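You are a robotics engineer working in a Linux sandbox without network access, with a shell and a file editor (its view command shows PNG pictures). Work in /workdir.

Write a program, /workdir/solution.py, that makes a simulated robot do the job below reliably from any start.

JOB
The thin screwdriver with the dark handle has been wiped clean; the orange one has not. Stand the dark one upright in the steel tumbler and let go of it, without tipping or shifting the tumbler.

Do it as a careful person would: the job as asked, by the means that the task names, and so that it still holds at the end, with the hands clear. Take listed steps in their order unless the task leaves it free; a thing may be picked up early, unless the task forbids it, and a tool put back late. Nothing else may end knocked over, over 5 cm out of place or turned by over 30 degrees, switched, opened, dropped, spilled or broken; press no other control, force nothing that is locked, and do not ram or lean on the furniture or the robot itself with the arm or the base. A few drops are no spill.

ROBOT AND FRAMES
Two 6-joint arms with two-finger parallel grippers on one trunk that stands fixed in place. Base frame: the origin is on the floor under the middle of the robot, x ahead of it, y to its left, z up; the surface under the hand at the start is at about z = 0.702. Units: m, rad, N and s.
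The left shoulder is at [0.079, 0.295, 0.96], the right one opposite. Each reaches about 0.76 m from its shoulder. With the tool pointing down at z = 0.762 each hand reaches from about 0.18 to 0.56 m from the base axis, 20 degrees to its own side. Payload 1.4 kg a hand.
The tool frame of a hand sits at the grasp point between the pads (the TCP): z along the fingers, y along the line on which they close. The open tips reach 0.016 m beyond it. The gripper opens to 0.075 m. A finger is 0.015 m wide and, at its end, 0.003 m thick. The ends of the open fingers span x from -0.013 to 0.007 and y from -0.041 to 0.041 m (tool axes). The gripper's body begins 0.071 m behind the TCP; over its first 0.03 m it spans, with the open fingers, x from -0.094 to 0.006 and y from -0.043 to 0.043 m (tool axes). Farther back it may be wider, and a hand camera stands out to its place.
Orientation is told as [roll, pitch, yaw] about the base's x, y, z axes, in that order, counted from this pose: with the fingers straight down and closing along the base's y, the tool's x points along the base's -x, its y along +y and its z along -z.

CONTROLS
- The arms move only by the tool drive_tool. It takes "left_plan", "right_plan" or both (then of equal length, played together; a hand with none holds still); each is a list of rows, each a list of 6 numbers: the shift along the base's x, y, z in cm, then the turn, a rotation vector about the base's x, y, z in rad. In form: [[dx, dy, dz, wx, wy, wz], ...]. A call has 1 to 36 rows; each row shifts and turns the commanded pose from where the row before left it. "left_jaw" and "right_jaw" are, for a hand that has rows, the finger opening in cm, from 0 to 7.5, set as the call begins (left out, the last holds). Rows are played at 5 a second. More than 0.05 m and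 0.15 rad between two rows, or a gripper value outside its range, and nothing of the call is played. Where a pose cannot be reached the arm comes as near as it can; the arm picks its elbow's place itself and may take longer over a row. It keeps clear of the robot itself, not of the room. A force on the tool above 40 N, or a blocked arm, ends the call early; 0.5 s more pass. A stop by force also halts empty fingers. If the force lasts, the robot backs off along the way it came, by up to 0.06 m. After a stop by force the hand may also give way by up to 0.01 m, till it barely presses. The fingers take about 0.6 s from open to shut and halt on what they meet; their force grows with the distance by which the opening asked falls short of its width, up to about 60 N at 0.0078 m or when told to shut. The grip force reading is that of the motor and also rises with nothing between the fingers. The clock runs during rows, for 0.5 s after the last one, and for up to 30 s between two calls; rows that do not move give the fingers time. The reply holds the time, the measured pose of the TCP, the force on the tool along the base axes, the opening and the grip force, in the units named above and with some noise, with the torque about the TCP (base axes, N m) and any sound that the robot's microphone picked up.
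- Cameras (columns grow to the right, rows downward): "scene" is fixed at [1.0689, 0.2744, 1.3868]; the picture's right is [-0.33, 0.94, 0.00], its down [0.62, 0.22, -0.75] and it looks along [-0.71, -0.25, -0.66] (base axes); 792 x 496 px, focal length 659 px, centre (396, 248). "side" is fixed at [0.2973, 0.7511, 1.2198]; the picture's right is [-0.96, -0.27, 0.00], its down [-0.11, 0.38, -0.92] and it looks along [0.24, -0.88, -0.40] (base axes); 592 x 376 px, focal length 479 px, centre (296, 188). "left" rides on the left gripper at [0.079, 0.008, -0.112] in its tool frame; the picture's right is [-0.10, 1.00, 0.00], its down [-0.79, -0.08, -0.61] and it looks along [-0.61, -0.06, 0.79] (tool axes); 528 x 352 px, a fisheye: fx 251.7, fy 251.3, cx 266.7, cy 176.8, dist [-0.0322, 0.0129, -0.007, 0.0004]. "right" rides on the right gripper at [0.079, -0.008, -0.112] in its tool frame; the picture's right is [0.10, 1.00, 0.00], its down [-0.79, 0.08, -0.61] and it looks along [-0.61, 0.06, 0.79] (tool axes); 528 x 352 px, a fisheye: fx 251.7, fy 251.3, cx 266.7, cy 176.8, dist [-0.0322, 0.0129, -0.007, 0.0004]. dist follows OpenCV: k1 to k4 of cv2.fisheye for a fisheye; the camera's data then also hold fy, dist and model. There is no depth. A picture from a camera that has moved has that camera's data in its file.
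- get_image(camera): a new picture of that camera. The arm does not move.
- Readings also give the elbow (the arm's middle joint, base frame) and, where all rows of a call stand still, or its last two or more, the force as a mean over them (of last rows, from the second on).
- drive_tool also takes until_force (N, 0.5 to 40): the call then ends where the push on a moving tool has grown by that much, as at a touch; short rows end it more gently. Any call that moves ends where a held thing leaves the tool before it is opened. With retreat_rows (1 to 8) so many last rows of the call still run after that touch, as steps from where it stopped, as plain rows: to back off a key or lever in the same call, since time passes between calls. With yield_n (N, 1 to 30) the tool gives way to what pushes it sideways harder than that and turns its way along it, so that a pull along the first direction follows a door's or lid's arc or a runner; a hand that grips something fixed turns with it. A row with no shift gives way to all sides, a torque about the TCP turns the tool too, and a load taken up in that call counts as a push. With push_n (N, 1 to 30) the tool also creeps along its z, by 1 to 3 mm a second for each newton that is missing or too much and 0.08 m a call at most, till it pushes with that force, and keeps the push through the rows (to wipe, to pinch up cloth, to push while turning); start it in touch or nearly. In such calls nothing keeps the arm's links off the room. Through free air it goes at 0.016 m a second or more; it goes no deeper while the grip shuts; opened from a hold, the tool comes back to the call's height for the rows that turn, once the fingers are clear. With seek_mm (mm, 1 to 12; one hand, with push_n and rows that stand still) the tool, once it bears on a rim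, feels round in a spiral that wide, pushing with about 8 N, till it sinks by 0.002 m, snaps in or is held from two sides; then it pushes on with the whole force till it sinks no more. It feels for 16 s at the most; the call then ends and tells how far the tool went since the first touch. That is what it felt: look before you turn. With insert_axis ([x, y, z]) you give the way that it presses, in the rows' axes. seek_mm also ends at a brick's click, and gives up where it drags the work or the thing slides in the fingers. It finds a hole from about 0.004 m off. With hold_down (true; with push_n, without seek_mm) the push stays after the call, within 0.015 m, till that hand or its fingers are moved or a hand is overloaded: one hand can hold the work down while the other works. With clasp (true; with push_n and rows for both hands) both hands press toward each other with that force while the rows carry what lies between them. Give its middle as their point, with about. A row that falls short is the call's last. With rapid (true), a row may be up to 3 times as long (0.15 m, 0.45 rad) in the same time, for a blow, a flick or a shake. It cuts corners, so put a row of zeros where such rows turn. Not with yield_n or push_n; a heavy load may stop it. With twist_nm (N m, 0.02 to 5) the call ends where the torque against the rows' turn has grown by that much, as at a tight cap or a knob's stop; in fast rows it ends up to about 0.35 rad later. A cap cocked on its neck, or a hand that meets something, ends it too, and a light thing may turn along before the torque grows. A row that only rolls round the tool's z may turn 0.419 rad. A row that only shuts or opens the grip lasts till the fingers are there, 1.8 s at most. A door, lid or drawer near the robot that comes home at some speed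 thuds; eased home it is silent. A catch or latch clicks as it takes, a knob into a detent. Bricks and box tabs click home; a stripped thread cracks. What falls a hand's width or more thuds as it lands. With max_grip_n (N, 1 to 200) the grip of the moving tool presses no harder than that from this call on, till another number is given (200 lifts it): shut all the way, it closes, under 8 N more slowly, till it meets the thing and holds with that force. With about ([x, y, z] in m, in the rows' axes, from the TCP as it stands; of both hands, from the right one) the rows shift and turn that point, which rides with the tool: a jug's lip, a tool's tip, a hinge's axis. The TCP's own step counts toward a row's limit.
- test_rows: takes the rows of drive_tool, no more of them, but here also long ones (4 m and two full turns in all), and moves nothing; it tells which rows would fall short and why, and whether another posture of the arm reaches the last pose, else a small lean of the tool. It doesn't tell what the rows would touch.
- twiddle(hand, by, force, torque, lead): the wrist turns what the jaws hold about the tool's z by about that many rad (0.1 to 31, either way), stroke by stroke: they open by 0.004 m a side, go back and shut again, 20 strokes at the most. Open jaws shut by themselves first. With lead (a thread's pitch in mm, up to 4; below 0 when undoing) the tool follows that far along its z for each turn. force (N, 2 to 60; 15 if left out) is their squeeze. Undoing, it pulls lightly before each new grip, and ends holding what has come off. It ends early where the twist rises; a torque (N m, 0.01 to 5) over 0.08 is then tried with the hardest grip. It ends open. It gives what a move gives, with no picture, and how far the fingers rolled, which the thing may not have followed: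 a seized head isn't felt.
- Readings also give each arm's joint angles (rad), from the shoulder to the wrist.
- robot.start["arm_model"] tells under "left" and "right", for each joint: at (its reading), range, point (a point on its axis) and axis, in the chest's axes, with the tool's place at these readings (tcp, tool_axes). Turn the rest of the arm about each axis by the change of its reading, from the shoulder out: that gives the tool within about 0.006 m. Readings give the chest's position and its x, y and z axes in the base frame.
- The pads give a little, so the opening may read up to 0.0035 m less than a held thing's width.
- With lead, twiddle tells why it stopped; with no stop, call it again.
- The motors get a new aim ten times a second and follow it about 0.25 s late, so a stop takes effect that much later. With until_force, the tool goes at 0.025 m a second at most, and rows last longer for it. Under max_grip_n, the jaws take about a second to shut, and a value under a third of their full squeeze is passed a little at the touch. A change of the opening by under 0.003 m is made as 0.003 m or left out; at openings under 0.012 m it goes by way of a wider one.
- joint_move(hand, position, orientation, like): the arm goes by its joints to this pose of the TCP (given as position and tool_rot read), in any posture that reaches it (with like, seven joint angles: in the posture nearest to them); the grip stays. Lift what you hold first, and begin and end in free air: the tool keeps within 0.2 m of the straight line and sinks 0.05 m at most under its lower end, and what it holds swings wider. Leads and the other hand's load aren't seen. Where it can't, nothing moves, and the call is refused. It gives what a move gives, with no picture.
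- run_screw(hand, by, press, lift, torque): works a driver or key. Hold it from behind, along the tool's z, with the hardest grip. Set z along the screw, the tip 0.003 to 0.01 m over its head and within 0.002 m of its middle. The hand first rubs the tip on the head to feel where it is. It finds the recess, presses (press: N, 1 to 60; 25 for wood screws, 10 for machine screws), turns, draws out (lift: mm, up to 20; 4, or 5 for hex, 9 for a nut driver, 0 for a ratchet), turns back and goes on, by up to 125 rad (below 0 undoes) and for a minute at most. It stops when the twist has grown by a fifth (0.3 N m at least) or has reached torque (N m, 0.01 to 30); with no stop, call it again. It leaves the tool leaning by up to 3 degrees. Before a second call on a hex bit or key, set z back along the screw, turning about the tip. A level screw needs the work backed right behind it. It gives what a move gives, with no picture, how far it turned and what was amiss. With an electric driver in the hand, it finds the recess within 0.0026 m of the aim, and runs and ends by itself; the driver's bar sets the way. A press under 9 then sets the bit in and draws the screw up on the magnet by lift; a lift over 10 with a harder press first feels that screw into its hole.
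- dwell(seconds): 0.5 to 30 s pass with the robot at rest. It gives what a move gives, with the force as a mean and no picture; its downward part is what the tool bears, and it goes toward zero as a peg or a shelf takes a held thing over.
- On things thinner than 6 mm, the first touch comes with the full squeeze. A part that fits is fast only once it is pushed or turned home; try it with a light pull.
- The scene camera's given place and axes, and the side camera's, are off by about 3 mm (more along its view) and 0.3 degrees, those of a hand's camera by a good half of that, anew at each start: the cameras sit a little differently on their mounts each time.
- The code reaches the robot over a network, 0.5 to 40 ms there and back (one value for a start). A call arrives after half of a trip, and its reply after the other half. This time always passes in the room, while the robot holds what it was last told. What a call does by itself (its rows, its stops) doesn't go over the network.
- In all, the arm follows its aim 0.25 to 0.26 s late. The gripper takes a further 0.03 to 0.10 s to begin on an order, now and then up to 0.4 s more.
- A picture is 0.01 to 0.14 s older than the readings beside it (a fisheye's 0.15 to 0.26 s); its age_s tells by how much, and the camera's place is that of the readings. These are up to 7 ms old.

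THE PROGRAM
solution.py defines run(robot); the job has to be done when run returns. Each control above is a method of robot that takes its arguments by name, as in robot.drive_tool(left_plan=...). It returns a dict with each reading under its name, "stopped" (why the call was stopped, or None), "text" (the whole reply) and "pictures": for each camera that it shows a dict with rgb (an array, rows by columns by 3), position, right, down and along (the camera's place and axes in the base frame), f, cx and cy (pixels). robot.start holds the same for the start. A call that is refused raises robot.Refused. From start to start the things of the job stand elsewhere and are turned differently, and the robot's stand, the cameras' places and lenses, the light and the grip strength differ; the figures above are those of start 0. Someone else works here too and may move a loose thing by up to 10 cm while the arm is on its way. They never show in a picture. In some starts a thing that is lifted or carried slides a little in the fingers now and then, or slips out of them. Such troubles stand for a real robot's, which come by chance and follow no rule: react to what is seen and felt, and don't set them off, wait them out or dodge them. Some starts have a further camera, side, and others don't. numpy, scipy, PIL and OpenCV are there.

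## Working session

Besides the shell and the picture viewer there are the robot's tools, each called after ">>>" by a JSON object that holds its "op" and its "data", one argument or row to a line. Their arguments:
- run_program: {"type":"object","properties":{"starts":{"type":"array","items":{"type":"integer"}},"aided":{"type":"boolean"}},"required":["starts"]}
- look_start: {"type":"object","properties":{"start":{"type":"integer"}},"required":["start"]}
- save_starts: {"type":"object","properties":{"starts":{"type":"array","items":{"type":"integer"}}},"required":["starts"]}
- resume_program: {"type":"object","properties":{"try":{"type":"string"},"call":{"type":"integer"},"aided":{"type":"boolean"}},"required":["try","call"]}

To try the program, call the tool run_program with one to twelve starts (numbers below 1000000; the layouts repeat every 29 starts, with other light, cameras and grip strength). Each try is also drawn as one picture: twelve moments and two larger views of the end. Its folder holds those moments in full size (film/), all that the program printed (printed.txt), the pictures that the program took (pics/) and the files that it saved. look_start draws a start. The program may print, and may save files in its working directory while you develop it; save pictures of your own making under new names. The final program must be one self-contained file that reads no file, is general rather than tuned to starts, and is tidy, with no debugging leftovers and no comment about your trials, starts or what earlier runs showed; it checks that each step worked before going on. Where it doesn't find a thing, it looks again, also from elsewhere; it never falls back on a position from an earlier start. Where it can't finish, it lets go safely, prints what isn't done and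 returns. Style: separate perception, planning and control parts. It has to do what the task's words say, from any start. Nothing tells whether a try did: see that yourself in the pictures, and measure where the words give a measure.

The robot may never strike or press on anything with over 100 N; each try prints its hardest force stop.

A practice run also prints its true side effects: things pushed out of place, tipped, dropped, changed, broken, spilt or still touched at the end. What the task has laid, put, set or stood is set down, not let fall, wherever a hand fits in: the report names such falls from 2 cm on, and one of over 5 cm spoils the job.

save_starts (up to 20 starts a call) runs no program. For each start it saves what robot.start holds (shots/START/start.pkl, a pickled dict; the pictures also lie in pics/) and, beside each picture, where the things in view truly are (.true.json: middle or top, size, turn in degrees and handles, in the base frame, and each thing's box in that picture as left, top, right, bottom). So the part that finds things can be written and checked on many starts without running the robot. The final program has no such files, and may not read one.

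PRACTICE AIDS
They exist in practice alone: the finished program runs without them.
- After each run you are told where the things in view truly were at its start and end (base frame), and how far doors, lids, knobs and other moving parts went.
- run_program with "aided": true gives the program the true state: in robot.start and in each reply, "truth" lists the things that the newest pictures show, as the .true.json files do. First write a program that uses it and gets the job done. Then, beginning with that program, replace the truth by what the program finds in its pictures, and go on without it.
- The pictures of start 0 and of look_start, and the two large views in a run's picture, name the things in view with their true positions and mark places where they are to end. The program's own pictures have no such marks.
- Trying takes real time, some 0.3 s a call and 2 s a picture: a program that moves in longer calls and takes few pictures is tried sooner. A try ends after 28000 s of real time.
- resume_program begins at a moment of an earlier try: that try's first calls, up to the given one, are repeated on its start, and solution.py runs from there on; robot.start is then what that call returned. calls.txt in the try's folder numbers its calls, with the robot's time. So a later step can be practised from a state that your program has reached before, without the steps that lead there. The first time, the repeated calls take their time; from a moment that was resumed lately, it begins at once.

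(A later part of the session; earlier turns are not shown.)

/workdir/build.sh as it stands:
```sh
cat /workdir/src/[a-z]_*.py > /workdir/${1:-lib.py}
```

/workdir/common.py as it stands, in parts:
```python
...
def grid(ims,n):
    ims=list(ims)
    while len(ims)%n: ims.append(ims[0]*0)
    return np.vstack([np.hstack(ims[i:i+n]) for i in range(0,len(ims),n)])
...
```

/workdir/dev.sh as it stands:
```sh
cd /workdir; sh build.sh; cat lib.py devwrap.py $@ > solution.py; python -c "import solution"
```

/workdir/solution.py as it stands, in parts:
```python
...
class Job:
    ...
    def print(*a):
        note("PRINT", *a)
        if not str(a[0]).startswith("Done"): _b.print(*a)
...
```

>>> {"op": "run_program", "data": {
  "starts": [6000,6001,6002,6003,6004,6005,6006,6007,6008,6009,6010,6011],
  "aided": true
}}

```text
start 6000: the program ran to its end; ended at 196 s after 131 calls; force stops 0; side effects: none; picture: runs/032_start6000/film.png
truly, at the start (base frame, m): thin screwdriver middle [0.526, -0.03, 0.709], turned -20.0 degrees; steel tumbler middle [0.711, 0.114, 0.752], turned 68.0 degrees; folded quilt middle [0.265, -0.759, 0.797], its own corners [[-0.05, -0.725, 0.789], [-0.048, -0.727, 0.805], [0.296, -1.074, 0.801], [0.296, -1.074, 0.789]], 50% lying open; folded bedspread middle [0.264, -0.756, 0.769], turned -135.0 degrees; folded blanket middle [0.261, -0.742, 0.728], turned -135.0 degrees; large screwdriver middle [0.747, -0.372, 0.955], turned 51.0 degrees
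truly, at the end (base frame, m): thin screwdriver middle [0.699, 0.091, 0.78], turned 68.0 degrees; steel tumbler middle [0.711, 0.114, 0.752], turned 68.0 degrees; folded quilt middle [0.265, -0.759, 0.797], its own corners [[-0.05, -0.725, 0.789], [-0.048, -0.727, 0.805], [0.296, -1.074, 0.801], [0.296, -1.074, 0.789]], 50% lying open; folded bedspread middle [0.264, -0.756, 0.769], turned -135.0 degrees; folded blanket middle [0.261, -0.742, 0.728], turned -135.0 degrees

start 6001: the program ran to its end; ended at 138 s after 83 calls; force stops 0; side effects: none; picture: runs/032_start6001/film.png
truly, at the start (base frame, m): thin screwdriver middle [0.43, -0.037, 0.709], turned -58.0 degrees; steel tumbler middle [0.576, 0.047, 0.752], turned 128.0 degrees; folded quilt middle [0.195, -0.759, 0.797], its own corners [[-0.12, -0.725, 0.789], [-0.119, -0.727, 0.805], [0.225, -1.074, 0.801], [0.225, -1.074, 0.789]], 50% lying open; short screwdriver middle [0.504, 0.094, 0.711], turned -135.0 degrees; folded bedspread middle [0.193, -0.756, 0.769], turned -135.0 degrees; large screwdriver middle [0.676, -0.372, 0.955], turned 51.0 degrees; folded blanket middle [0.19, -0.742, 0.728], turned -135.0 degrees; tape roll middle [0.698, -0.513, 0.966], turned -135.0 degrees
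truly, at the end (base frame, m): thin screwdriver middle [0.585, 0.023, 0.78], turned 109.0 degrees; steel tumbler middle [0.576, 0.047, 0.752], turned 128.0 degrees; large screwdriver middle [0.676, -0.372, 0.955], turned 51.0 degrees; folded quilt middle [0.195, -0.759, 0.797], its own corners [[-0.12, -0.725, 0.789], [-0.119, -0.727, 0.805], [0.225, -1.074, 0.801], [0.225, -1.074, 0.789]], 50% lying open; folded bedspread middle [0.193, -0.756, 0.769], turned -135.0 degrees; folded blanket middle [0.19, -0.742, 0.728], turned -135.0 degrees; tape roll middle [0.698, -0.513, 0.966], turned -135.0 degrees

start 6002: the program ran to its end; ended at 183 s after 122 calls; force stops 0; side effects: none; picture: runs/032_start6002/film.png
truly, at the start (base frame, m): thin screwdriver middle [0.278, -0.268, 0.709], turned 65.0 degrees; steel tumbler middle [0.46, -0.196, 0.752], turned -64.0 degrees; short screwdriver middle [0.421, 0.011, 0.711], turned -135.0 degrees; large screwdriver middle [0.676, -0.372, 0.955], turned 51.0 degrees
truly, at the end (base frame, m): thin screwdriver middle [0.452, -0.174, 0.778], turned -49.0 degrees; steel tumbler middle [0.46, -0.196, 0.752], turned -64.0 degrees; large screwdriver middle [0.676, -0.372, 0.955], turned 51.0 degrees; folded quilt middle [0.195, -0.759, 0.797], its own corners [[-0.12, -0.725, 0.789], [-0.119, -0.727, 0.805], [0.226, -1.074, 0.801], [0.225, -1.074, 0.789]], 50% lying open; folded bedspread middle [0.193, -0.756, 0.769], turned -135.0 degrees; folded blanket middle [0.19, -0.742, 0.728], turned -135.0 degrees; tape roll middle [0.698, -0.513, 0.966], turned -135.0 degrees

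start 6003: the program ran to its end; ended at 130 s after 79 calls; force stops 0; side effects: none; picture: runs/032_start6003/film.png
truly, at the start (base frame, m): thin screwdriver middle [0.535, 0.166, 0.709], turned 41.0 degrees; steel tumbler middle [0.74, 0.034, 0.752], turned 122.0 degrees
truly, at the end (base frame, m): thin screwdriver middle [0.741, 0.057, 0.778], turned -83.0 degrees; steel tumbler middle [0.74, 0.034, 0.752], turned 122.0 degrees; folded quilt middle [0.265, -0.759, 0.797], its own corners [[-0.05, -0.725, 0.789], [-0.048, -0.727, 0.805], [0.296, -1.074, 0.801], [0.296, -1.074, 0.789]], 50% lying open; folded bedspread middle [0.264, -0.756, 0.769], turned -135.0 degrees; folded blanket middle [0.261, -0.742, 0.728], turned -135.0 degrees

start 6004: the program ran to its end; ended at 193 s after 132 calls; force stops 0; side effects: none; picture: runs/032_start6004/film.png
truly, at the start (base frame, m): thin screwdriver middle [0.566, -0.183, 0.709], turned -160.0 degrees; steel tumbler middle [0.658, -0.003, 0.752], turned 24.0 degrees; short screwdriver middle [0.53, 0.05, 0.711], turned -135.0 degrees; large screwdriver middle [0.747, -0.372, 0.955], turned 51.0 degrees
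truly, at the end (base frame, m): thin screwdriver middle [0.67, -0.025, 0.78], turned 120.0 degrees; steel tumbler middle [0.658, -0.003, 0.752], turned 24.0 degrees; folded quilt middle [0.266, -0.759, 0.797], its own corners [[-0.049, -0.725, 0.789], [-0.048, -0.727, 0.805], [0.296, -1.074, 0.801], [0.296, -1.074, 0.789]], 50% lying open; folded bedspread middle [0.264, -0.756, 0.769], turned -135.0 degrees; folded blanket middle [0.261, -0.742, 0.728], turned -135.0 degrees; large screwdriver middle [0.747, -0.372, 0.955], turned 51.0 degrees

start 6005: the program ran to its end; ended at 128 s after 75 calls; force stops 0; side effects: none; picture: runs/032_start6005/film.png
truly, at the start (base frame, m): thin screwdriver middle [0.322, -0.133, 0.709], turned 99.0 degrees; steel tumbler middle [0.64, -0.023, 0.752], turned 166.0 degrees; short screwdriver middle [0.463, -0.018, 0.711], turned -135.0 degrees
truly, at the end (base frame, m): thin screwdriver middle [0.648, -0.048, 0.78], turned 110.0 degrees; steel tumbler middle [0.64, -0.023, 0.752], turned 166.0 degrees; folded quilt middle [0.266, -0.759, 0.797], its own corners [[-0.049, -0.725, 0.789], [-0.048, -0.727, 0.805], [0.296, -1.074, 0.801], [0.296, -1.074, 0.789]], 50% lying open; folded bedspread middle [0.264, -0.756, 0.769], turned -135.0 degrees; folded blanket middle [0.261, -0.742, 0.728], turned -135.0 degrees; large screwdriver middle [0.747, -0.372, 0.955], turned 51.0 degrees

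start 6006: the program ran to its end; ended at 134 s after 80 calls; force stops 0; side effects: none; picture: runs/032_start6006/film.png
truly, at the start (base frame, m): thin screwdriver middle [0.545, -0.042, 0.709], turned -27.0 degrees; steel tumbler middle [0.662, -0.014, 0.752], turned 162.0 degrees
truly, at the end (base frame, m): thin screwdriver middle [0.667, -0.037, 0.778], turned 98.0 degrees; steel tumbler middle [0.662, -0.014, 0.752], turned 162.0 degrees; folded quilt middle [0.336, -0.759, 0.797], its own corners [[0.021, -0.725, 0.789], [0.023, -0.727, 0.805], [0.367, -1.074, 0.801], [0.367, -1.074, 0.789]], 50% lying open; folded bedspread middle [0.335, -0.756, 0.769], turned -135.0 degrees; folded blanket middle [0.332, -0.742, 0.728], turned -135.0 degrees

start 6007: the program ran to its end; ended at 193 s after 124 calls; force stops 0; side effects: none; picture: runs/032_start6007/film.png
truly, at the start (base frame, m): thin screwdriver middle [0.599, -0.203, 0.709], turned -32.0 degrees; steel tumbler middle [0.732, 0.036, 0.752], turned -44.0 degrees; folded quilt middle [0.23, -0.794, 0.797], its own corners [[-0.085, -0.76, 0.789], [-0.083, -0.763, 0.805], [0.261, -1.109, 0.801], [0.261, -1.109, 0.789]], 50% lying open; folded bedspread middle [0.229, -0.792, 0.769], turned -135.0 degrees; folded blanket middle [0.226, -0.777, 0.728], turned -135.0 degrees; large screwdriver middle [0.711, -0.407, 0.955], turned 51.0 degrees
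truly, at the end (base frame, m): thin screwdriver middle [0.718, 0.056, 0.778], turned -30.0 degrees; steel tumbler middle [0.732, 0.036, 0.752], turned -44.0 degrees; large screwdriver middle [0.711, -0.407, 0.955], turned 51.0 degrees; folded quilt middle [0.23, -0.794, 0.797], its own corners [[-0.085, -0.76, 0.789], [-0.083, -0.763, 0.805], [0.261, -1.109, 0.801], [0.261, -1.109, 0.789]], 50% lying open; folded bedspread middle [0.229, -0.792, 0.769], turned -135.0 degrees

start 6008: the program ran to its end; ended at 189 s after 130 calls; force stops 0; side effects: none; picture: runs/032_start6008/film.png
truly, at the start (base frame, m): thin screwdriver middle [0.338, -0.178, 0.709], turned 133.0 degrees; steel tumbler middle [0.561, -0.081, 0.752], turned 48.0 degrees; short screwdriver middle [0.495, 0.085, 0.711], turned -135.0 degrees; large screwdriver middle [0.711, -0.336, 0.955], turned 51.0 degrees
truly, at the end (base frame, m): thin screwdriver middle [0.55, -0.061, 0.778], turned -56.0 degrees; steel tumbler middle [0.561, -0.081, 0.752], turned 48.0 degrees; folded quilt middle [0.23, -0.723, 0.797], its own corners [[-0.085, -0.69, 0.789], [-0.084, -0.692, 0.805], [0.261, -1.038, 0.801], [0.261, -1.039, 0.789]], 50% lying open; folded bedspread middle [0.229, -0.721, 0.769], turned -135.0 degrees; folded blanket middle [0.226, -0.706, 0.728], turned -135.0 degrees; large screwdriver middle [0.711, -0.336, 0.955], turned 51.0 degrees

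start 6009: the program ran to its end; ended at 193 s after 129 calls; force stops 0; side effects: none; picture: runs/032_start6009/film.png
truly, at the start (base frame, m): thin screwdriver middle [0.509, -0.087, 0.709], turned 95.0 degrees; steel tumbler middle [0.619, 0.103, 0.752], turned -143.0 degrees; short screwdriver middle [0.484, 0.074, 0.711], turned -135.0 degrees; large screwdriver middle [0.711, -0.336, 0.955], turned 51.0 degrees
truly, at the end (base frame, m): thin screwdriver middle [0.63, 0.082, 0.778], turned 96.0 degrees; steel tumbler middle [0.619, 0.103, 0.752], turned -143.0 degrees; folded quilt middle [0.23, -0.723, 0.797], its own corners [[-0.085, -0.69, 0.789], [-0.083, -0.692, 0.805], [0.261, -1.038, 0.801], [0.261, -1.039, 0.789]], 50% lying open; folded bedspread middle [0.229, -0.721, 0.769], turned -135.0 degrees; folded blanket middle [0.226, -0.706, 0.728], turned -135.0 degrees

start 6010: the program ran to its end; ended at 198 s after 130 calls; force stops 0; side effects: none; picture: runs/032_start6010/film.png
truly, at the start (base frame, m): thin screwdriver middle [0.447, -0.29, 0.709], turned 36.0 degrees; steel tumbler middle [0.664, -0.012, 0.752], turned 15.0 degrees; short screwdriver middle [0.519, -0.033, 0.711], turned -135.0 degrees
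truly, at the end (base frame, m): thin screwdriver middle [0.668, -0.035, 0.778], turned 105.0 degrees; steel tumbler middle [0.664, -0.012, 0.752], turned 15.0 degrees; folded quilt middle [0.301, -0.794, 0.797], its own corners [[-0.014, -0.76, 0.789], [-0.013, -0.763, 0.805], [0.331, -1.109, 0.801], [0.331, -1.109, 0.789]], 50% lying open; folded bedspread middle [0.299, -0.792, 0.769], turned -135.0 degrees; folded blanket middle [0.296, -0.777, 0.728], turned -135.0 degrees

start 6011: the program ran to its end; ended at 137 s after 81 calls; force stops 0; side effects: none; picture: runs/032_start6011/film.png
truly, at the start (base frame, m): thin screwdriver middle [0.475, 0.081, 0.709], turned -114.0 degrees; steel tumbler middle [0.8, 0.12, 0.752], turned -58.0 degrees
truly, at the end (base frame, m): thin screwdriver middle [0.782, 0.103, 0.779], turned 41.0 degrees; steel tumbler middle [0.8, 0.12, 0.752], turned -58.0 degrees; folded quilt middle [0.266, -0.688, 0.797], its own corners [[-0.049, -0.654, 0.789], [-0.048, -0.657, 0.805], [0.296, -1.003, 0.801], [0.296, -1.003, 0.789]], 50% lying open; folded bedspread middle [0.264, -0.686, 0.769], turned -135.0 degrees; folded blanket middle [0.261, -0.671, 0.728], turned -135.0 degrees
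```

```bash
cd /workdir && python t_rel.py '032_*'; python runstat.py '032_*' | cut -c1-170
```

```text
032 6000 l est 26.2 pre f-6 s-22 r22.8 z29 dir-99 ft710 | op1 f-7 s-25 r26 z28 dir-99 | end z28 dir-99 
032 6001 r est 28.5 pre f-8 s-25 r25.6 z28 dir-109 ft710 | op1 f-8 s-25 r26 z28 dir-109 | end z28 dir-109 
032 6002 r est 24.4 pre f-4 s21 r21.5 z30 dir103 ft711 | op1 f-4 s23 r23 z26 dir121 | end z26 dir121 
032 6003 l est 27.9 pre f-5 s24 r24.1 z28 dir109 ft710 | op1 f-5 s22 r23 z26 dir113 | end z26 dir113 
032 6004 r est 32.0 pre f-2 s-24 r23.7 z28 dir-94 ft710 | op1 f-2 s-25 r25 z28 dir-93 | end z28 dir-93 
032 6005 r est 32.1 pre f-5 s-22 r23.1 z28 dir-102 ft710 | op1 f-6 s-26 r26 z28 dir-101 | end z28 dir-101 
032 6006 r est 31.6 pre f-6 s-23 r23.8 z28 dir-111 ft710 | op1 f-7 s-23 r24 z26 dir-111 | end z26 dir-111 
032 6007 r est 24.5 pre f1 s22 r21.6 z28 dir104 ft710 | op1 f0 s24 r24 z26 dir115 | end z26 dir115 
032 6008 r est 25.3 pre f-4 s23 r22.8 z28 dir98 ft710 | op1 f-4 s23 r23 z26 dir105 | end z26 dir105 
032 6009 r est 27.0 pre f-5 s-23 r23.3 z28 dir-103 ft710 | op1 f-4 s-23 r24 z26 dir-122 | end z26 dir-122 
032 6010 r est 27.5 pre f-6 s-24 r24.7 z28 dir-105 ft710 | op1 f-8 s-22 r23 z26 dir-104 | end z26 dir-104 
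032 6011 l est 26.2 pre f-9 s-21 r22.6 z28 dir-117 ft710 | op1 f-11 s-22 r25 z27 dir-118 | end z27 dir-118 
start6000 | picks r20T,l20 | touch 0.2,-0.3,5.5,1.6 | held 0/22,0/22,0/22 | rose -0.0 | rim 0.37:20.9 0.37:26.2 | True in | z 0.7800 off 25.9 shift 0.0
start6001 | picks r20 | touch -2.6,-1.4 | held 0/21,-2/21,0/19 | rose 0.0 | rim 0.42:23.1 0.41:28.5 | True in | z 0.7800 off 25.6 shift 0.0
start6002 | picks r0T,r20 | touch 3.3,3.2,3.2,-0.3 | held 0/22,-2/21,-2/20 | rose 1.8 | rim 0.35:22.8 0.42:24.4 | True in | z 0.7780 off 23.4 shift 0.0
start6003 | picks l25 | touch 1.,-1.1 | held 0/20,0/20,0/20 | rose 1.4 | rim 0.39:23.7 0.56:27.9 | True in | z 0.7780 off 23.0 shift 0.0
start6004 | picks r-40T,r20 | touch 1.,0.1,-0.4,2.4 | held 0/19,3/18,-2/18 | rose 0.6 | rim 0.38:22.7 0.48:32.0 | True in | z 0.7800 off 25.1 shift 0.0
start6005 | picks r20 | touch 0.2,1.5 | held 0/22,0/21,0/21 | rose 2.1 | rim 0.37:20.5 0.39:32.1 | True in | z 0.7800 off 26.2 shift 0.0
start6006 | picks r25 | touch 4.8,0.7 | held -2/21,0/20,2/20 | rose 0.7 | rim 0.33:24.3 0.46:31.6 | True in | z 0.7780 off 23.5 shift 0.0
start6007 | picks r30T,r20 | touch 1.4,2.1,4.4,1.8 | held 0/20,0/20,-2/21 | rose 0.5 | rim 0.37:22.7 0.45:24.5 | True in | z 0.7780 off 24.4 shift 0.0
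start6008 | picks r0T,r20 | touch -2.2,-2.2,-2.1,-0.5 | held 0/20,0/19,0/19 | rose 1.1 | rim 0.35:21.9 0.31:25.3 | True in | z 0.7780 off 22.8 shift 0.0
start6009 | picks r-10T,r20 | touch 2.3,3.5,4.1,-0.1 | held 0/20,0/20,0/20 | rose 0.7 | rim 0.38:21.8 0.39:27.0 | True in | z 0.7780 off 23.7 shift 0.0
start6010 | picks r0T,r20 | touch 1.9,2.3,4.5,1.1 | held 0/19,0/19,0/20 | rose 0.4 | rim 0.39:19.9 0.35:27.5 | True in | z 0.7780 off 23.3 shift 0.0
start6011 | picks l15 | touch 5.7,2. | held 0/22,-2/23,2/24 | rose 0.5 | rim 0.45:24.5 0.48:26.2 | True in | z 0.7790 off 24.8 shift 0.0
```

```bash
cd /workdir; cat m2.py; cat inj.py | cut -c1-200; sh dev.sh inj.py m2.py
```

```text
MODES = ["lost"]; DEV["noside"] = True

def _inject(spy, S, note, G):
    import os, re
    n = int(re.findall(r"\d+", os.getcwd())[-1]) if re.findall(r"\d+", os.getcwd()) else 0
    robot = S["robot"]
    seed = int(abs(robot.start["pictures"]["scene"]["position"][0]) * 1e6) + 7
    rnd = np.random.default_rng(seed)
    mode = MODES[n % len(MODES)]
    note("INJECT", mode, os.getcwd())
    done = set()
    def once(key):
        if key in done: return False
        done.add(key); note("INJECTING", key); return True
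    def off(lo=0.04): return rnd.uniform(lo, 0.1) * heading(rnd.uniform(0, 6.28))
    def drop(arm):
        arm.set_jaws(0.03, 3); arm.set_jaws(0, 3)
    def loosen(arm, by):
        w = arm.opening
        arm.set_jaws(w + by, 1); arm.set_jaws(0, 3)
    if "driver" in mode:
        def f(r, self):
            if once("driver"): self.lying = Lying(self.lying.middle + off(), self.lying.yaw + rnd.uniform(-.5, .5), 0.9)
        spy(Job, "locate", f)
    if "late" in mode:
        def f(r, self, *a):
            if once("late"): self.lying = Lying(self.lying.middle + off(), self.lying.yaw + rnd.uniform(-.3, .3), 0.9)
        spy(Job, "look_at_driver", f)
    if "blind" in mode:
        def f(r, self, half, *a):
            if half < 0.2 and once("blind"): self.lying = Lying(self.lying.middle + 0.45 * off(), self.lying.yaw, 0.9)
        spy(Job, "look_at_driver", f)
    if "tumblerA" in mode:
        def f(self, *a):
            if once("tumblerA"): self.world.rim = self.world.rim + off()
        spy(Job, "look_at_tumbler", None, f)
    if "tumblerB" in mode:
        def f(r, self, *a):
            if once("tumblerB"): self.world.rim = self.world.rim + off(0.01)
        spy(Job, "look_at_hold", lambda r, self, *a: S.update(k=S.get("k", 0) + 1) or (S["k"] == 2 and f(r, self)))
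    if "dropA" in mode:
        spy(Job, "look_at_hold", lambda r, self, *a: once("dropA") and drop(self.arm))
    if "dropB" in mode:
        spy(Job, "look_at_tumbler", lambda r, self, *a: once("dropB") and drop(self.arm))
    if "dropC" in mode:
        spy(Job, "set_in", None, lambda self, *a: once("dropC") and drop(self.arm))
    def twist(self):
        h = self.held; pinch = -h.butt[0] / h.direction[0]; sw = -rnd.uniform(0.15, 0.5); sl = rnd.uniform(-0.012, 0.012)
        d = turn(np.array([0.0, -1.0, 0.0]), sw) @ h.direction
        self.held = Held(h.point(pinch) + (sl - pinch) * d, d)
        note("true lean %.1f pinch %.1f" % (np.degrees(h.lean), 1000 * pinch))
    for key, at in (("swingA", 1), ("swingB", 2), ("swingC", 3)):
        if key in mode:
            def f(self, *a, key=key, at=at):
                S[key] = S.get(key, 0) + 1
                if S[key] == at and once(key): twist(self)
            spy(Job, "look_at_hold", None, f)
    if "lost" in mode:
        old = Rig.viewpoints
        def vp(self, *a):
            for i, v in enumerate(old(self, *a)):
                if i >= 2 or "lost" in done: yield v
            done.add("lost")
        Rig.viewpoints = vp
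DEV["inject"] = _inject
GRIP = [1, 1.5, 2]
```

>>> {"op": "run_program", "data": {
  "starts": [6019,6022,6026,6015],
  "aided": true
}}

```text
start 6019: the program ran to its end; ended at 128 s after 83 calls; force stops 0; side effects: none; picture: runs/033_start6019/film.png
truly, at the start (base frame, m): thin screwdriver middle [0.411, -0.018, 0.709], turned -88.0 degrees; steel tumbler middle [0.753, 0.074, 0.752], turned 104.0 degrees; folded quilt middle [0.23, -0.794, 0.797], its own corners [[-0.085, -0.76, 0.789], [-0.083, -0.763, 0.805], [0.261, -1.109, 0.801], [0.261, -1.109, 0.789]], 50% lying open; folded bedspread middle [0.229, -0.792, 0.769], turned -135.0 degrees; large screwdriver middle [0.711, -0.407, 0.955], turned 51.0 degrees; folded blanket middle [0.226, -0.777, 0.728], turned -135.0 degrees; short screwdriver middle [0.608, 0.127, 0.711], turned -135.0 degrees
truly, at the end (base frame, m): thin screwdriver middle [0.742, 0.053, 0.778], turned 42.0 degrees; steel tumbler middle [0.753, 0.074, 0.752], turned 104.0 degrees; large screwdriver middle [0.711, -0.407, 0.955], turned 51.0 degrees; folded quilt middle [0.23, -0.794, 0.797], its own corners [[-0.085, -0.76, 0.789], [-0.083, -0.763, 0.805], [0.261, -1.109, 0.801], [0.261, -1.109, 0.789]], 50% lying open; folded bedspread middle [0.229, -0.792, 0.769], turned -135.0 degrees; folded blanket middle [0.226, -0.777, 0.728], turned -135.0 degrees

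start 6022: the program ran to its end; ended at 132 s after 82 calls; force stops 0; side effects: none; picture: runs/033_start6022/film.png
truly, at the start (base frame, m): thin screwdriver middle [0.515, -0.104, 0.709], turned -101.0 degrees; steel tumbler middle [0.744, -0.031, 0.752], turned 8.0 degrees
truly, at the end (base frame, m): thin screwdriver middle [0.729, -0.049, 0.778], turned 41.0 degrees; steel tumbler middle [0.744, -0.031, 0.752], turned 8.0 degrees; folded quilt middle [0.301, -0.794, 0.797], its own corners [[-0.014, -0.76, 0.789], [-0.013, -0.763, 0.805], [0.332, -1.109, 0.801], [0.331, -1.109, 0.789]], 50% lying open

start 6026: the program ran to its end; ended at 265 s after 154 calls; force stops 0; side effects: none; picture: runs/033_start6026/film.png
truly, at the start (base frame, m): thin screwdriver middle [0.669, -0.095, 0.709], turned 49.0 degrees; steel tumbler middle [0.75, 0.082, 0.752], turned -172.0 degrees
truly, at the end (base frame, m): thin screwdriver middle [0.754, 0.108, 0.78], turned -97.0 degrees; steel tumbler middle [0.75, 0.082, 0.752], turned -172.0 degrees; folded quilt middle [0.301, -0.723, 0.797], its own corners [[-0.014, -0.69, 0.789], [-0.013, -0.692, 0.805], [0.332, -1.038, 0.801], [0.331, -1.039, 0.789]], 50% lying open; folded bedspread middle [0.299, -0.721, 0.769], turned -135.0 degrees; folded blanket middle [0.296, -0.706, 0.728], turned -135.0 degrees

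start 6015: the program ran to its end; ended at 192 s after 132 calls; force stops 0; side effects: none; picture: runs/033_start6015/film.png
truly, at the start (base frame, m): thin screwdriver middle [0.43, -0.166, 0.709], turned 27.0 degrees; steel tumbler middle [0.597, -0.103, 0.752], turned 38.0 degrees; short screwdriver middle [0.497, 0.016, 0.711], turned -135.0 degrees; large screwdriver middle [0.711, -0.407, 0.955], turned 51.0 degrees
truly, at the end (base frame, m): thin screwdriver middle [0.607, -0.127, 0.78], turned 103.0 degrees; steel tumbler middle [0.597, -0.103, 0.752], turned 38.0 degrees; folded quilt middle [0.23, -0.794, 0.797], its own corners [[-0.085, -0.76, 0.789], [-0.083, -0.763, 0.805], [0.261, -1.109, 0.801], [0.261, -1.109, 0.789]], 50% lying open; large screwdriver middle [0.711, -0.407, 0.955], turned 51.0 degrees; folded bedspread middle [0.229, -0.792, 0.769], turned -135.0 degrees; folded blanket middle [0.226, -0.777, 0.728], turned -135.0 degrees
```

```bash
cd /workdir && sh build.sh solution.py && cp solution.py final_v2.py && awk 'length>120' solution.py | wc -l && grep -nE "open\(|pickle|truth|DEV|note\(" solution.py | head; python - <<'EOF'
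import ast,re
src=open('/workdir/solution.py').read(); t=ast.parse(src)
names=[n.name for n in ast.walk(t) if isinstance(n,(ast.FunctionDef,ast.ClassDef))]+[x.id for n in t.body if isinstance(n,ast.Assign) for x in n.targets if isinstance(x,ast.Name)]+[a.asname or a.name for n in t.body if isinstance(n,(ast.Import,ast.ImportFrom)) for a in n.names]
print('unused:',[n for n in names if len(re.findall(r'\b'+re.escape(n)+r'\b',src))<2], len(src.splitlines()))
EOF
```

```text
0
unused: [] 1686
```

>>> {"op": "run_program", "data": {
  "starts": [7000,7001,7002,7003,7004,7005,7006,7007,7008,7009,7010,7011]
}}

```text
start 7000: the program ran to its end; ended at 123 s after 75 calls; force stops 0; side effects: none; picture: runs/034_start7000/film.png
truly, at the start (base frame, m): thin screwdriver middle [0.371, -0.154, 0.709], turned -80.0 degrees; steel tumbler middle [0.703, 0.044, 0.752], turned -68.0 degrees; short screwdriver middle [0.529, 0.119, 0.711], turned -135.0 degrees; large screwdriver middle [0.711, -0.336, 0.955], turned 51.0 degrees; studded bracket middle [0.761, -0.323, 0.956], turned -132.0 degrees
truly, at the end (base frame, m): thin screwdriver middle [0.689, 0.063, 0.779], turned -57.0 degrees; steel tumbler middle [0.703, 0.044, 0.752], turned -68.0 degrees; folded quilt middle [0.23, -0.723, 0.797], its own corners [[-0.085, -0.69, 0.789], [-0.084, -0.692, 0.805], [0.261, -1.038, 0.801], [0.261, -1.039, 0.789]], 50% lying open; folded bedspread middle [0.229, -0.721, 0.769], turned -135.0 degrees; folded blanket middle [0.226, -0.706, 0.728], turned -135.0 degrees; large screwdriver middle [0.711, -0.336, 0.955], turned 51.0 degrees
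Done: the dark screwdriver stands in the tumbler.

start 7001: the program ran to its end; ended at 191 s after 129 calls; force stops 0; side effects: none; picture: runs/034_start7001/film.png
truly, at the start (base frame, m): thin screwdriver middle [0.43, -0.166, 0.709], turned 27.0 degrees; steel tumbler middle [0.597, -0.103, 0.752], turned 38.0 degrees; short screwdriver middle [0.497, 0.016, 0.711], turned -135.0 degrees; large screwdriver middle [0.711, -0.407, 0.955], turned 51.0 degrees
truly, at the end (base frame, m): thin screwdriver middle [0.578, -0.118, 0.778], turned 25.0 degrees; steel tumbler middle [0.597, -0.103, 0.752], turned 38.0 degrees; large screwdriver middle [0.711, -0.407, 0.955], turned 51.0 degrees; folded quilt middle [0.23, -0.794, 0.797], its own corners [[-0.085, -0.76, 0.789], [-0.084, -0.763, 0.805], [0.261, -1.109, 0.801], [0.261, -1.109, 0.789]], 50% lying open; folded bedspread middle [0.229, -0.792, 0.769], turned -135.0 degrees
Done: the dark screwdriver stands in the tumbler.

start 7002: the program ran to its end; ended at 133 s after 82 calls; force stops 0; side effects: none; picture: runs/034_start7002/film.png
truly, at the start (base frame, m): thin screwdriver middle [0.437, -0.217, 0.709], turned -164.0 degrees; steel tumbler middle [0.723, -0.057, 0.752], turned 0.0 degrees; short screwdriver middle [0.559, 0.007, 0.711], turned -135.0 degrees
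truly, at the end (base frame, m): thin screwdriver middle [0.727, -0.08, 0.778], turned 97.0 degrees; steel tumbler middle [0.723, -0.057, 0.752], turned 0.0 degrees; folded quilt middle [0.301, -0.794, 0.797], its own corners [[-0.014, -0.76, 0.789], [-0.013, -0.763, 0.805], [0.331, -1.109, 0.801], [0.331, -1.109, 0.789]], 50% lying open; folded bedspread middle [0.299, -0.792, 0.769], turned -135.0 degrees
Done: the dark screwdriver stands in the tumbler.

start 7003: the program ran to its end; ended at 184 s after 133 calls; force stops 0; side effects: none; picture: runs/034_start7003/film.png
truly, at the start (base frame, m): thin screwdriver middle [0.511, 0.068, 0.709], turned -175.0 degrees; steel tumbler middle [0.723, 0.038, 0.752], turned 117.0 degrees; large screwdriver middle [0.676, -0.372, 0.955], turned 51.0 degrees; short screwdriver middle [0.617, 0.207, 0.711], turned -135.0 degrees
truly, at the end (base frame, m): thin screwdriver middle [0.705, 0.021, 0.778], turned 4.0 degrees; steel tumbler middle [0.723, 0.038, 0.752], turned 117.0 degrees; large screwdriver middle [0.676, -0.372, 0.955], turned 51.0 degrees; folded quilt middle [0.195, -0.759, 0.797], its own corners [[-0.12, -0.725, 0.789], [-0.119, -0.727, 0.805], [0.225, -1.074, 0.801], [0.225, -1.074, 0.789]], 50% lying open; folded bedspread middle [0.193, -0.756, 0.769], turned -135.0 degrees; folded blanket middle [0.19, -0.742, 0.728], turned -135.0 degrees; tape roll middle [0.698, -0.513, 0.966], turned -135.0 degrees
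Done: the dark screwdriver stands in the tumbler.

start 7004: the program ran to its end; ended at 134 s after 81 calls; force stops 0; side effects: none; picture: runs/034_start7004/film.png
truly, at the start (base frame, m): thin screwdriver middle [0.411, -0.27, 0.709], turned -164.0 degrees; steel tumbler middle [0.606, -0.06, 0.752], turned -10.0 degrees; short screwdriver middle [0.428, -0.053, 0.711], turned -135.0 degrees; large screwdriver middle [0.711, -0.407, 0.955], turned 51.0 degrees
truly, at the end (base frame, m): thin screwdriver middle [0.615, -0.084, 0.78], turned 101.0 degrees; steel tumbler middle [0.606, -0.06, 0.752], turned -10.0 degrees; folded quilt middle [0.23, -0.794, 0.797], its own corners [[-0.085, -0.76, 0.789], [-0.084, -0.763, 0.805], [0.261, -1.109, 0.801], [0.261, -1.109, 0.789]], 50% lying open; large screwdriver middle [0.711, -0.407, 0.955], turned 51.0 degrees; folded bedspread middle [0.229, -0.792, 0.769], turned -135.0 degrees; folded blanket middle [0.226, -0.777, 0.728], turned -135.0 degrees
Done: the dark screwdriver stands in the tumbler.

start 7005: the program ran to its end; ended at 139 s after 86 calls; force stops 0; side effects: none; picture: runs/034_start7005/film.png
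truly, at the start (base frame, m): thin screwdriver middle [0.411, -0.018, 0.709], turned -88.0 degrees; steel tumbler middle [0.753, 0.074, 0.752], turned 104.0 degrees; short screwdriver middle [0.608, 0.127, 0.711], turned -135.0 degrees
truly, at the end (base frame, m): thin screwdriver middle [0.752, 0.098, 0.778], turned -87.0 degrees; steel tumbler middle [0.753, 0.074, 0.752], turned 104.0 degrees; folded quilt middle [0.23, -0.794, 0.797], its own corners [[-0.085, -0.76, 0.789], [-0.083, -0.763, 0.805], [0.261, -1.109, 0.801], [0.261, -1.109, 0.789]], 50% lying open; large screwdriver middle [0.711, -0.407, 0.955], turned 51.0 degrees; folded bedspread middle [0.229, -0.792, 0.769], turned -135.0 degrees
Done: the dark screwdriver stands in the tumbler.

start 7006: the program ran to its end; ended at 134 s after 76 calls; force stops 0; side effects: none; picture: runs/034_start7006/film.png
truly, at the start (base frame, m): thin screwdriver middle [0.51, -0.208, 0.709], turned -62.0 degrees; steel tumbler middle [0.571, -0.124, 0.752], turned -68.0 degrees; short screwdriver middle [0.558, 0.077, 0.711], turned -135.0 degrees
truly, at the end (base frame, m): thin screwdriver middle [0.579, -0.147, 0.778], turned 111.0 degrees; steel tumbler middle [0.571, -0.124, 0.752], turned -68.0 degrees; folded quilt middle [0.265, -0.759, 0.797], its own corners [[-0.05, -0.725, 0.789], [-0.048, -0.727, 0.805], [0.296, -1.074, 0.801], [0.296, -1.074, 0.789]], 50% lying open; folded bedspread middle [0.264, -0.756, 0.769], turned -135.0 degrees; folded blanket middle [0.261, -0.742, 0.728], turned -135.0 degrees; large screwdriver middle [0.747, -0.372, 0.955], turned 51.0 degrees
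Done: the dark screwdriver stands in the tumbler.

start 7007: the program ran to its end; ended at 129 s after 77 calls; force stops 0; side effects: none; picture: runs/034_start7007/film.png
truly, at the start (base frame, m): thin screwdriver middle [0.292, -0.167, 0.709], turned -177.0 degrees; steel tumbler middle [0.549, -0.115, 0.752], turned -120.0 degrees; short screwdriver middle [0.493, 0.012, 0.711], turned -135.0 degrees; large screwdriver middle [0.747, -0.372, 0.955], turned 51.0 degrees
truly, at the end (base frame, m): thin screwdriver middle [0.563, -0.133, 0.778], turned 100.0 degrees; steel tumbler middle [0.549, -0.115, 0.752], turned -120.0 degrees; folded quilt middle [0.265, -0.759, 0.797], its own corners [[-0.05, -0.725, 0.789], [-0.048, -0.727, 0.805], [0.296, -1.074, 0.801], [0.296, -1.074, 0.789]], 50% lying open; folded bedspread middle [0.264, -0.756, 0.769], turned -135.0 degrees; folded blanket middle [0.261, -0.742, 0.728], turned -135.0 degrees
Done: the dark screwdriver stands in the tumbler.

start 7008: the program ran to its end; ended at 141 s after 82 calls; force stops 0; side effects: none; picture: runs/034_start7008/film.png
truly, at the start (base frame, m): thin screwdriver middle [0.515, -0.104, 0.709], turned -101.0 degrees; steel tumbler middle [0.744, -0.031, 0.752], turned 8.0 degrees
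truly, at the end (base frame, m): thin screwdriver middle [0.726, -0.046, 0.778], turned 42.0 degrees; steel tumbler middle [0.744, -0.031, 0.752], turned 8.0 degrees; folded quilt middle [0.301, -0.794, 0.797], its own corners [[-0.014, -0.76, 0.789], [-0.013, -0.763, 0.805], [0.332, -1.109, 0.801], [0.331, -1.109, 0.789]], 50% lying open
Done: the dark screwdriver stands in the tumbler.

start 7009: the program ran to its end; ended at 191 s after 127 calls; force stops 0; side effects: none; picture: runs/034_start7009/film.png
truly, at the start (base frame, m): thin screwdriver middle [0.435, -0.197, 0.709], turned 108.0 degrees; steel tumbler middle [0.647, 0.04, 0.752], turned -68.0 degrees; short screwdriver middle [0.518, 0.037, 0.711], turned -135.0 degrees; large screwdriver middle [0.711, -0.407, 0.955], turned 51.0 degrees
truly, at the end (base frame, m): thin screwdriver middle [0.656, 0.018, 0.778], turned 98.0 degrees; steel tumbler middle [0.647, 0.04, 0.752], turned -68.0 degrees; folded quilt middle [0.23, -0.794, 0.797], its own corners [[-0.085, -0.76, 0.789], [-0.084, -0.763, 0.805], [0.261, -1.109, 0.801], [0.261, -1.109, 0.789]], 50% lying open; large screwdriver middle [0.711, -0.407, 0.955], turned 51.0 degrees; folded bedspread middle [0.229, -0.792, 0.769], turned -135.0 degrees; folded blanket middle [0.226, -0.777, 0.728], turned -135.0 degrees
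Done: the dark screwdriver stands in the tumbler.

start 7010: the program ran to its end; ended at 141 s after 87 calls; force stops 0; side effects: none; picture: runs/034_start7010/film.png
truly, at the start (base frame, m): thin screwdriver middle [0.495, -0.056, 0.709], turned 95.0 degrees; steel tumbler middle [0.734, 0.081, 0.752], turned 154.0 degrees; short screwdriver middle [0.552, 0.238, 0.711], turned -135.0 degrees
truly, at the end (base frame, m): thin screwdriver middle [0.719, 0.099, 0.778], turned -58.0 degrees; steel tumbler middle [0.734, 0.081, 0.752], turned 154.0 degrees; folded quilt middle [0.265, -0.688, 0.797], its own corners [[-0.05, -0.654, 0.789], [-0.048, -0.657, 0.805], [0.296, -1.003, 0.801], [0.296, -1.003, 0.789]], 50% lying open; folded bedspread middle [0.264, -0.686, 0.769], turned -135.0 degrees; folded blanket middle [0.261, -0.671, 0.728], turned -135.0 degrees
Done: the dark screwdriver stands in the tumbler.

start 7011: the program ran to its end; ended at 131 s after 76 calls; force stops 0; side effects: none; picture: runs/034_start7011/film.png
truly, at the start (base frame, m): thin screwdriver middle [0.417, -0.082, 0.709], turned 114.0 degrees; steel tumbler middle [0.605, -0.168, 0.752], turned -53.0 degrees; short screwdriver middle [0.503, 0.022, 0.711], turned -135.0 degrees; large screwdriver middle [0.711, -0.407, 0.955], turned 51.0 degrees
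truly, at the end (base frame, m): thin screwdriver middle [0.6, -0.145, 0.778], turned -54.0 degrees; steel tumbler middle [0.605, -0.168, 0.752], turned -53.0 degrees; large screwdriver middle [0.711, -0.407, 0.955], turned 51.0 degrees; folded quilt middle [0.23, -0.794, 0.797], its own corners [[-0.085, -0.76, 0.789], [-0.084, -0.763, 0.805], [0.261, -1.109, 0.801], [0.261, -1.109, 0.789]], 50% lying open; folded bedspread middle [0.229, -0.792, 0.769], turned -135.0 degrees; folded blanket middle [0.226, -0.777, 0.728], turned -135.0 degrees
Done: the dark screwdriver stands in the tumbler.
```

```bash
cd /workdir; python - <<'EOF'
import cv2,glob,numpy as np
from common import grid
ims=[]
for d in sorted(glob.glob('runs/034_*')):
    im=cv2.imread(sorted(glob.glob(d+'/film/*.png'))[-1]); im=cv2.resize(im,(400,250),interpolation=cv2.INTER_AREA)
    cv2.putText(im,d[-4:],(4,16),0,0.55,(0,255,255),1); ims.append(im)
cv2.imwrite('view/ends.png',grid(ims,4))
EOF
```

```text
(no output)
```

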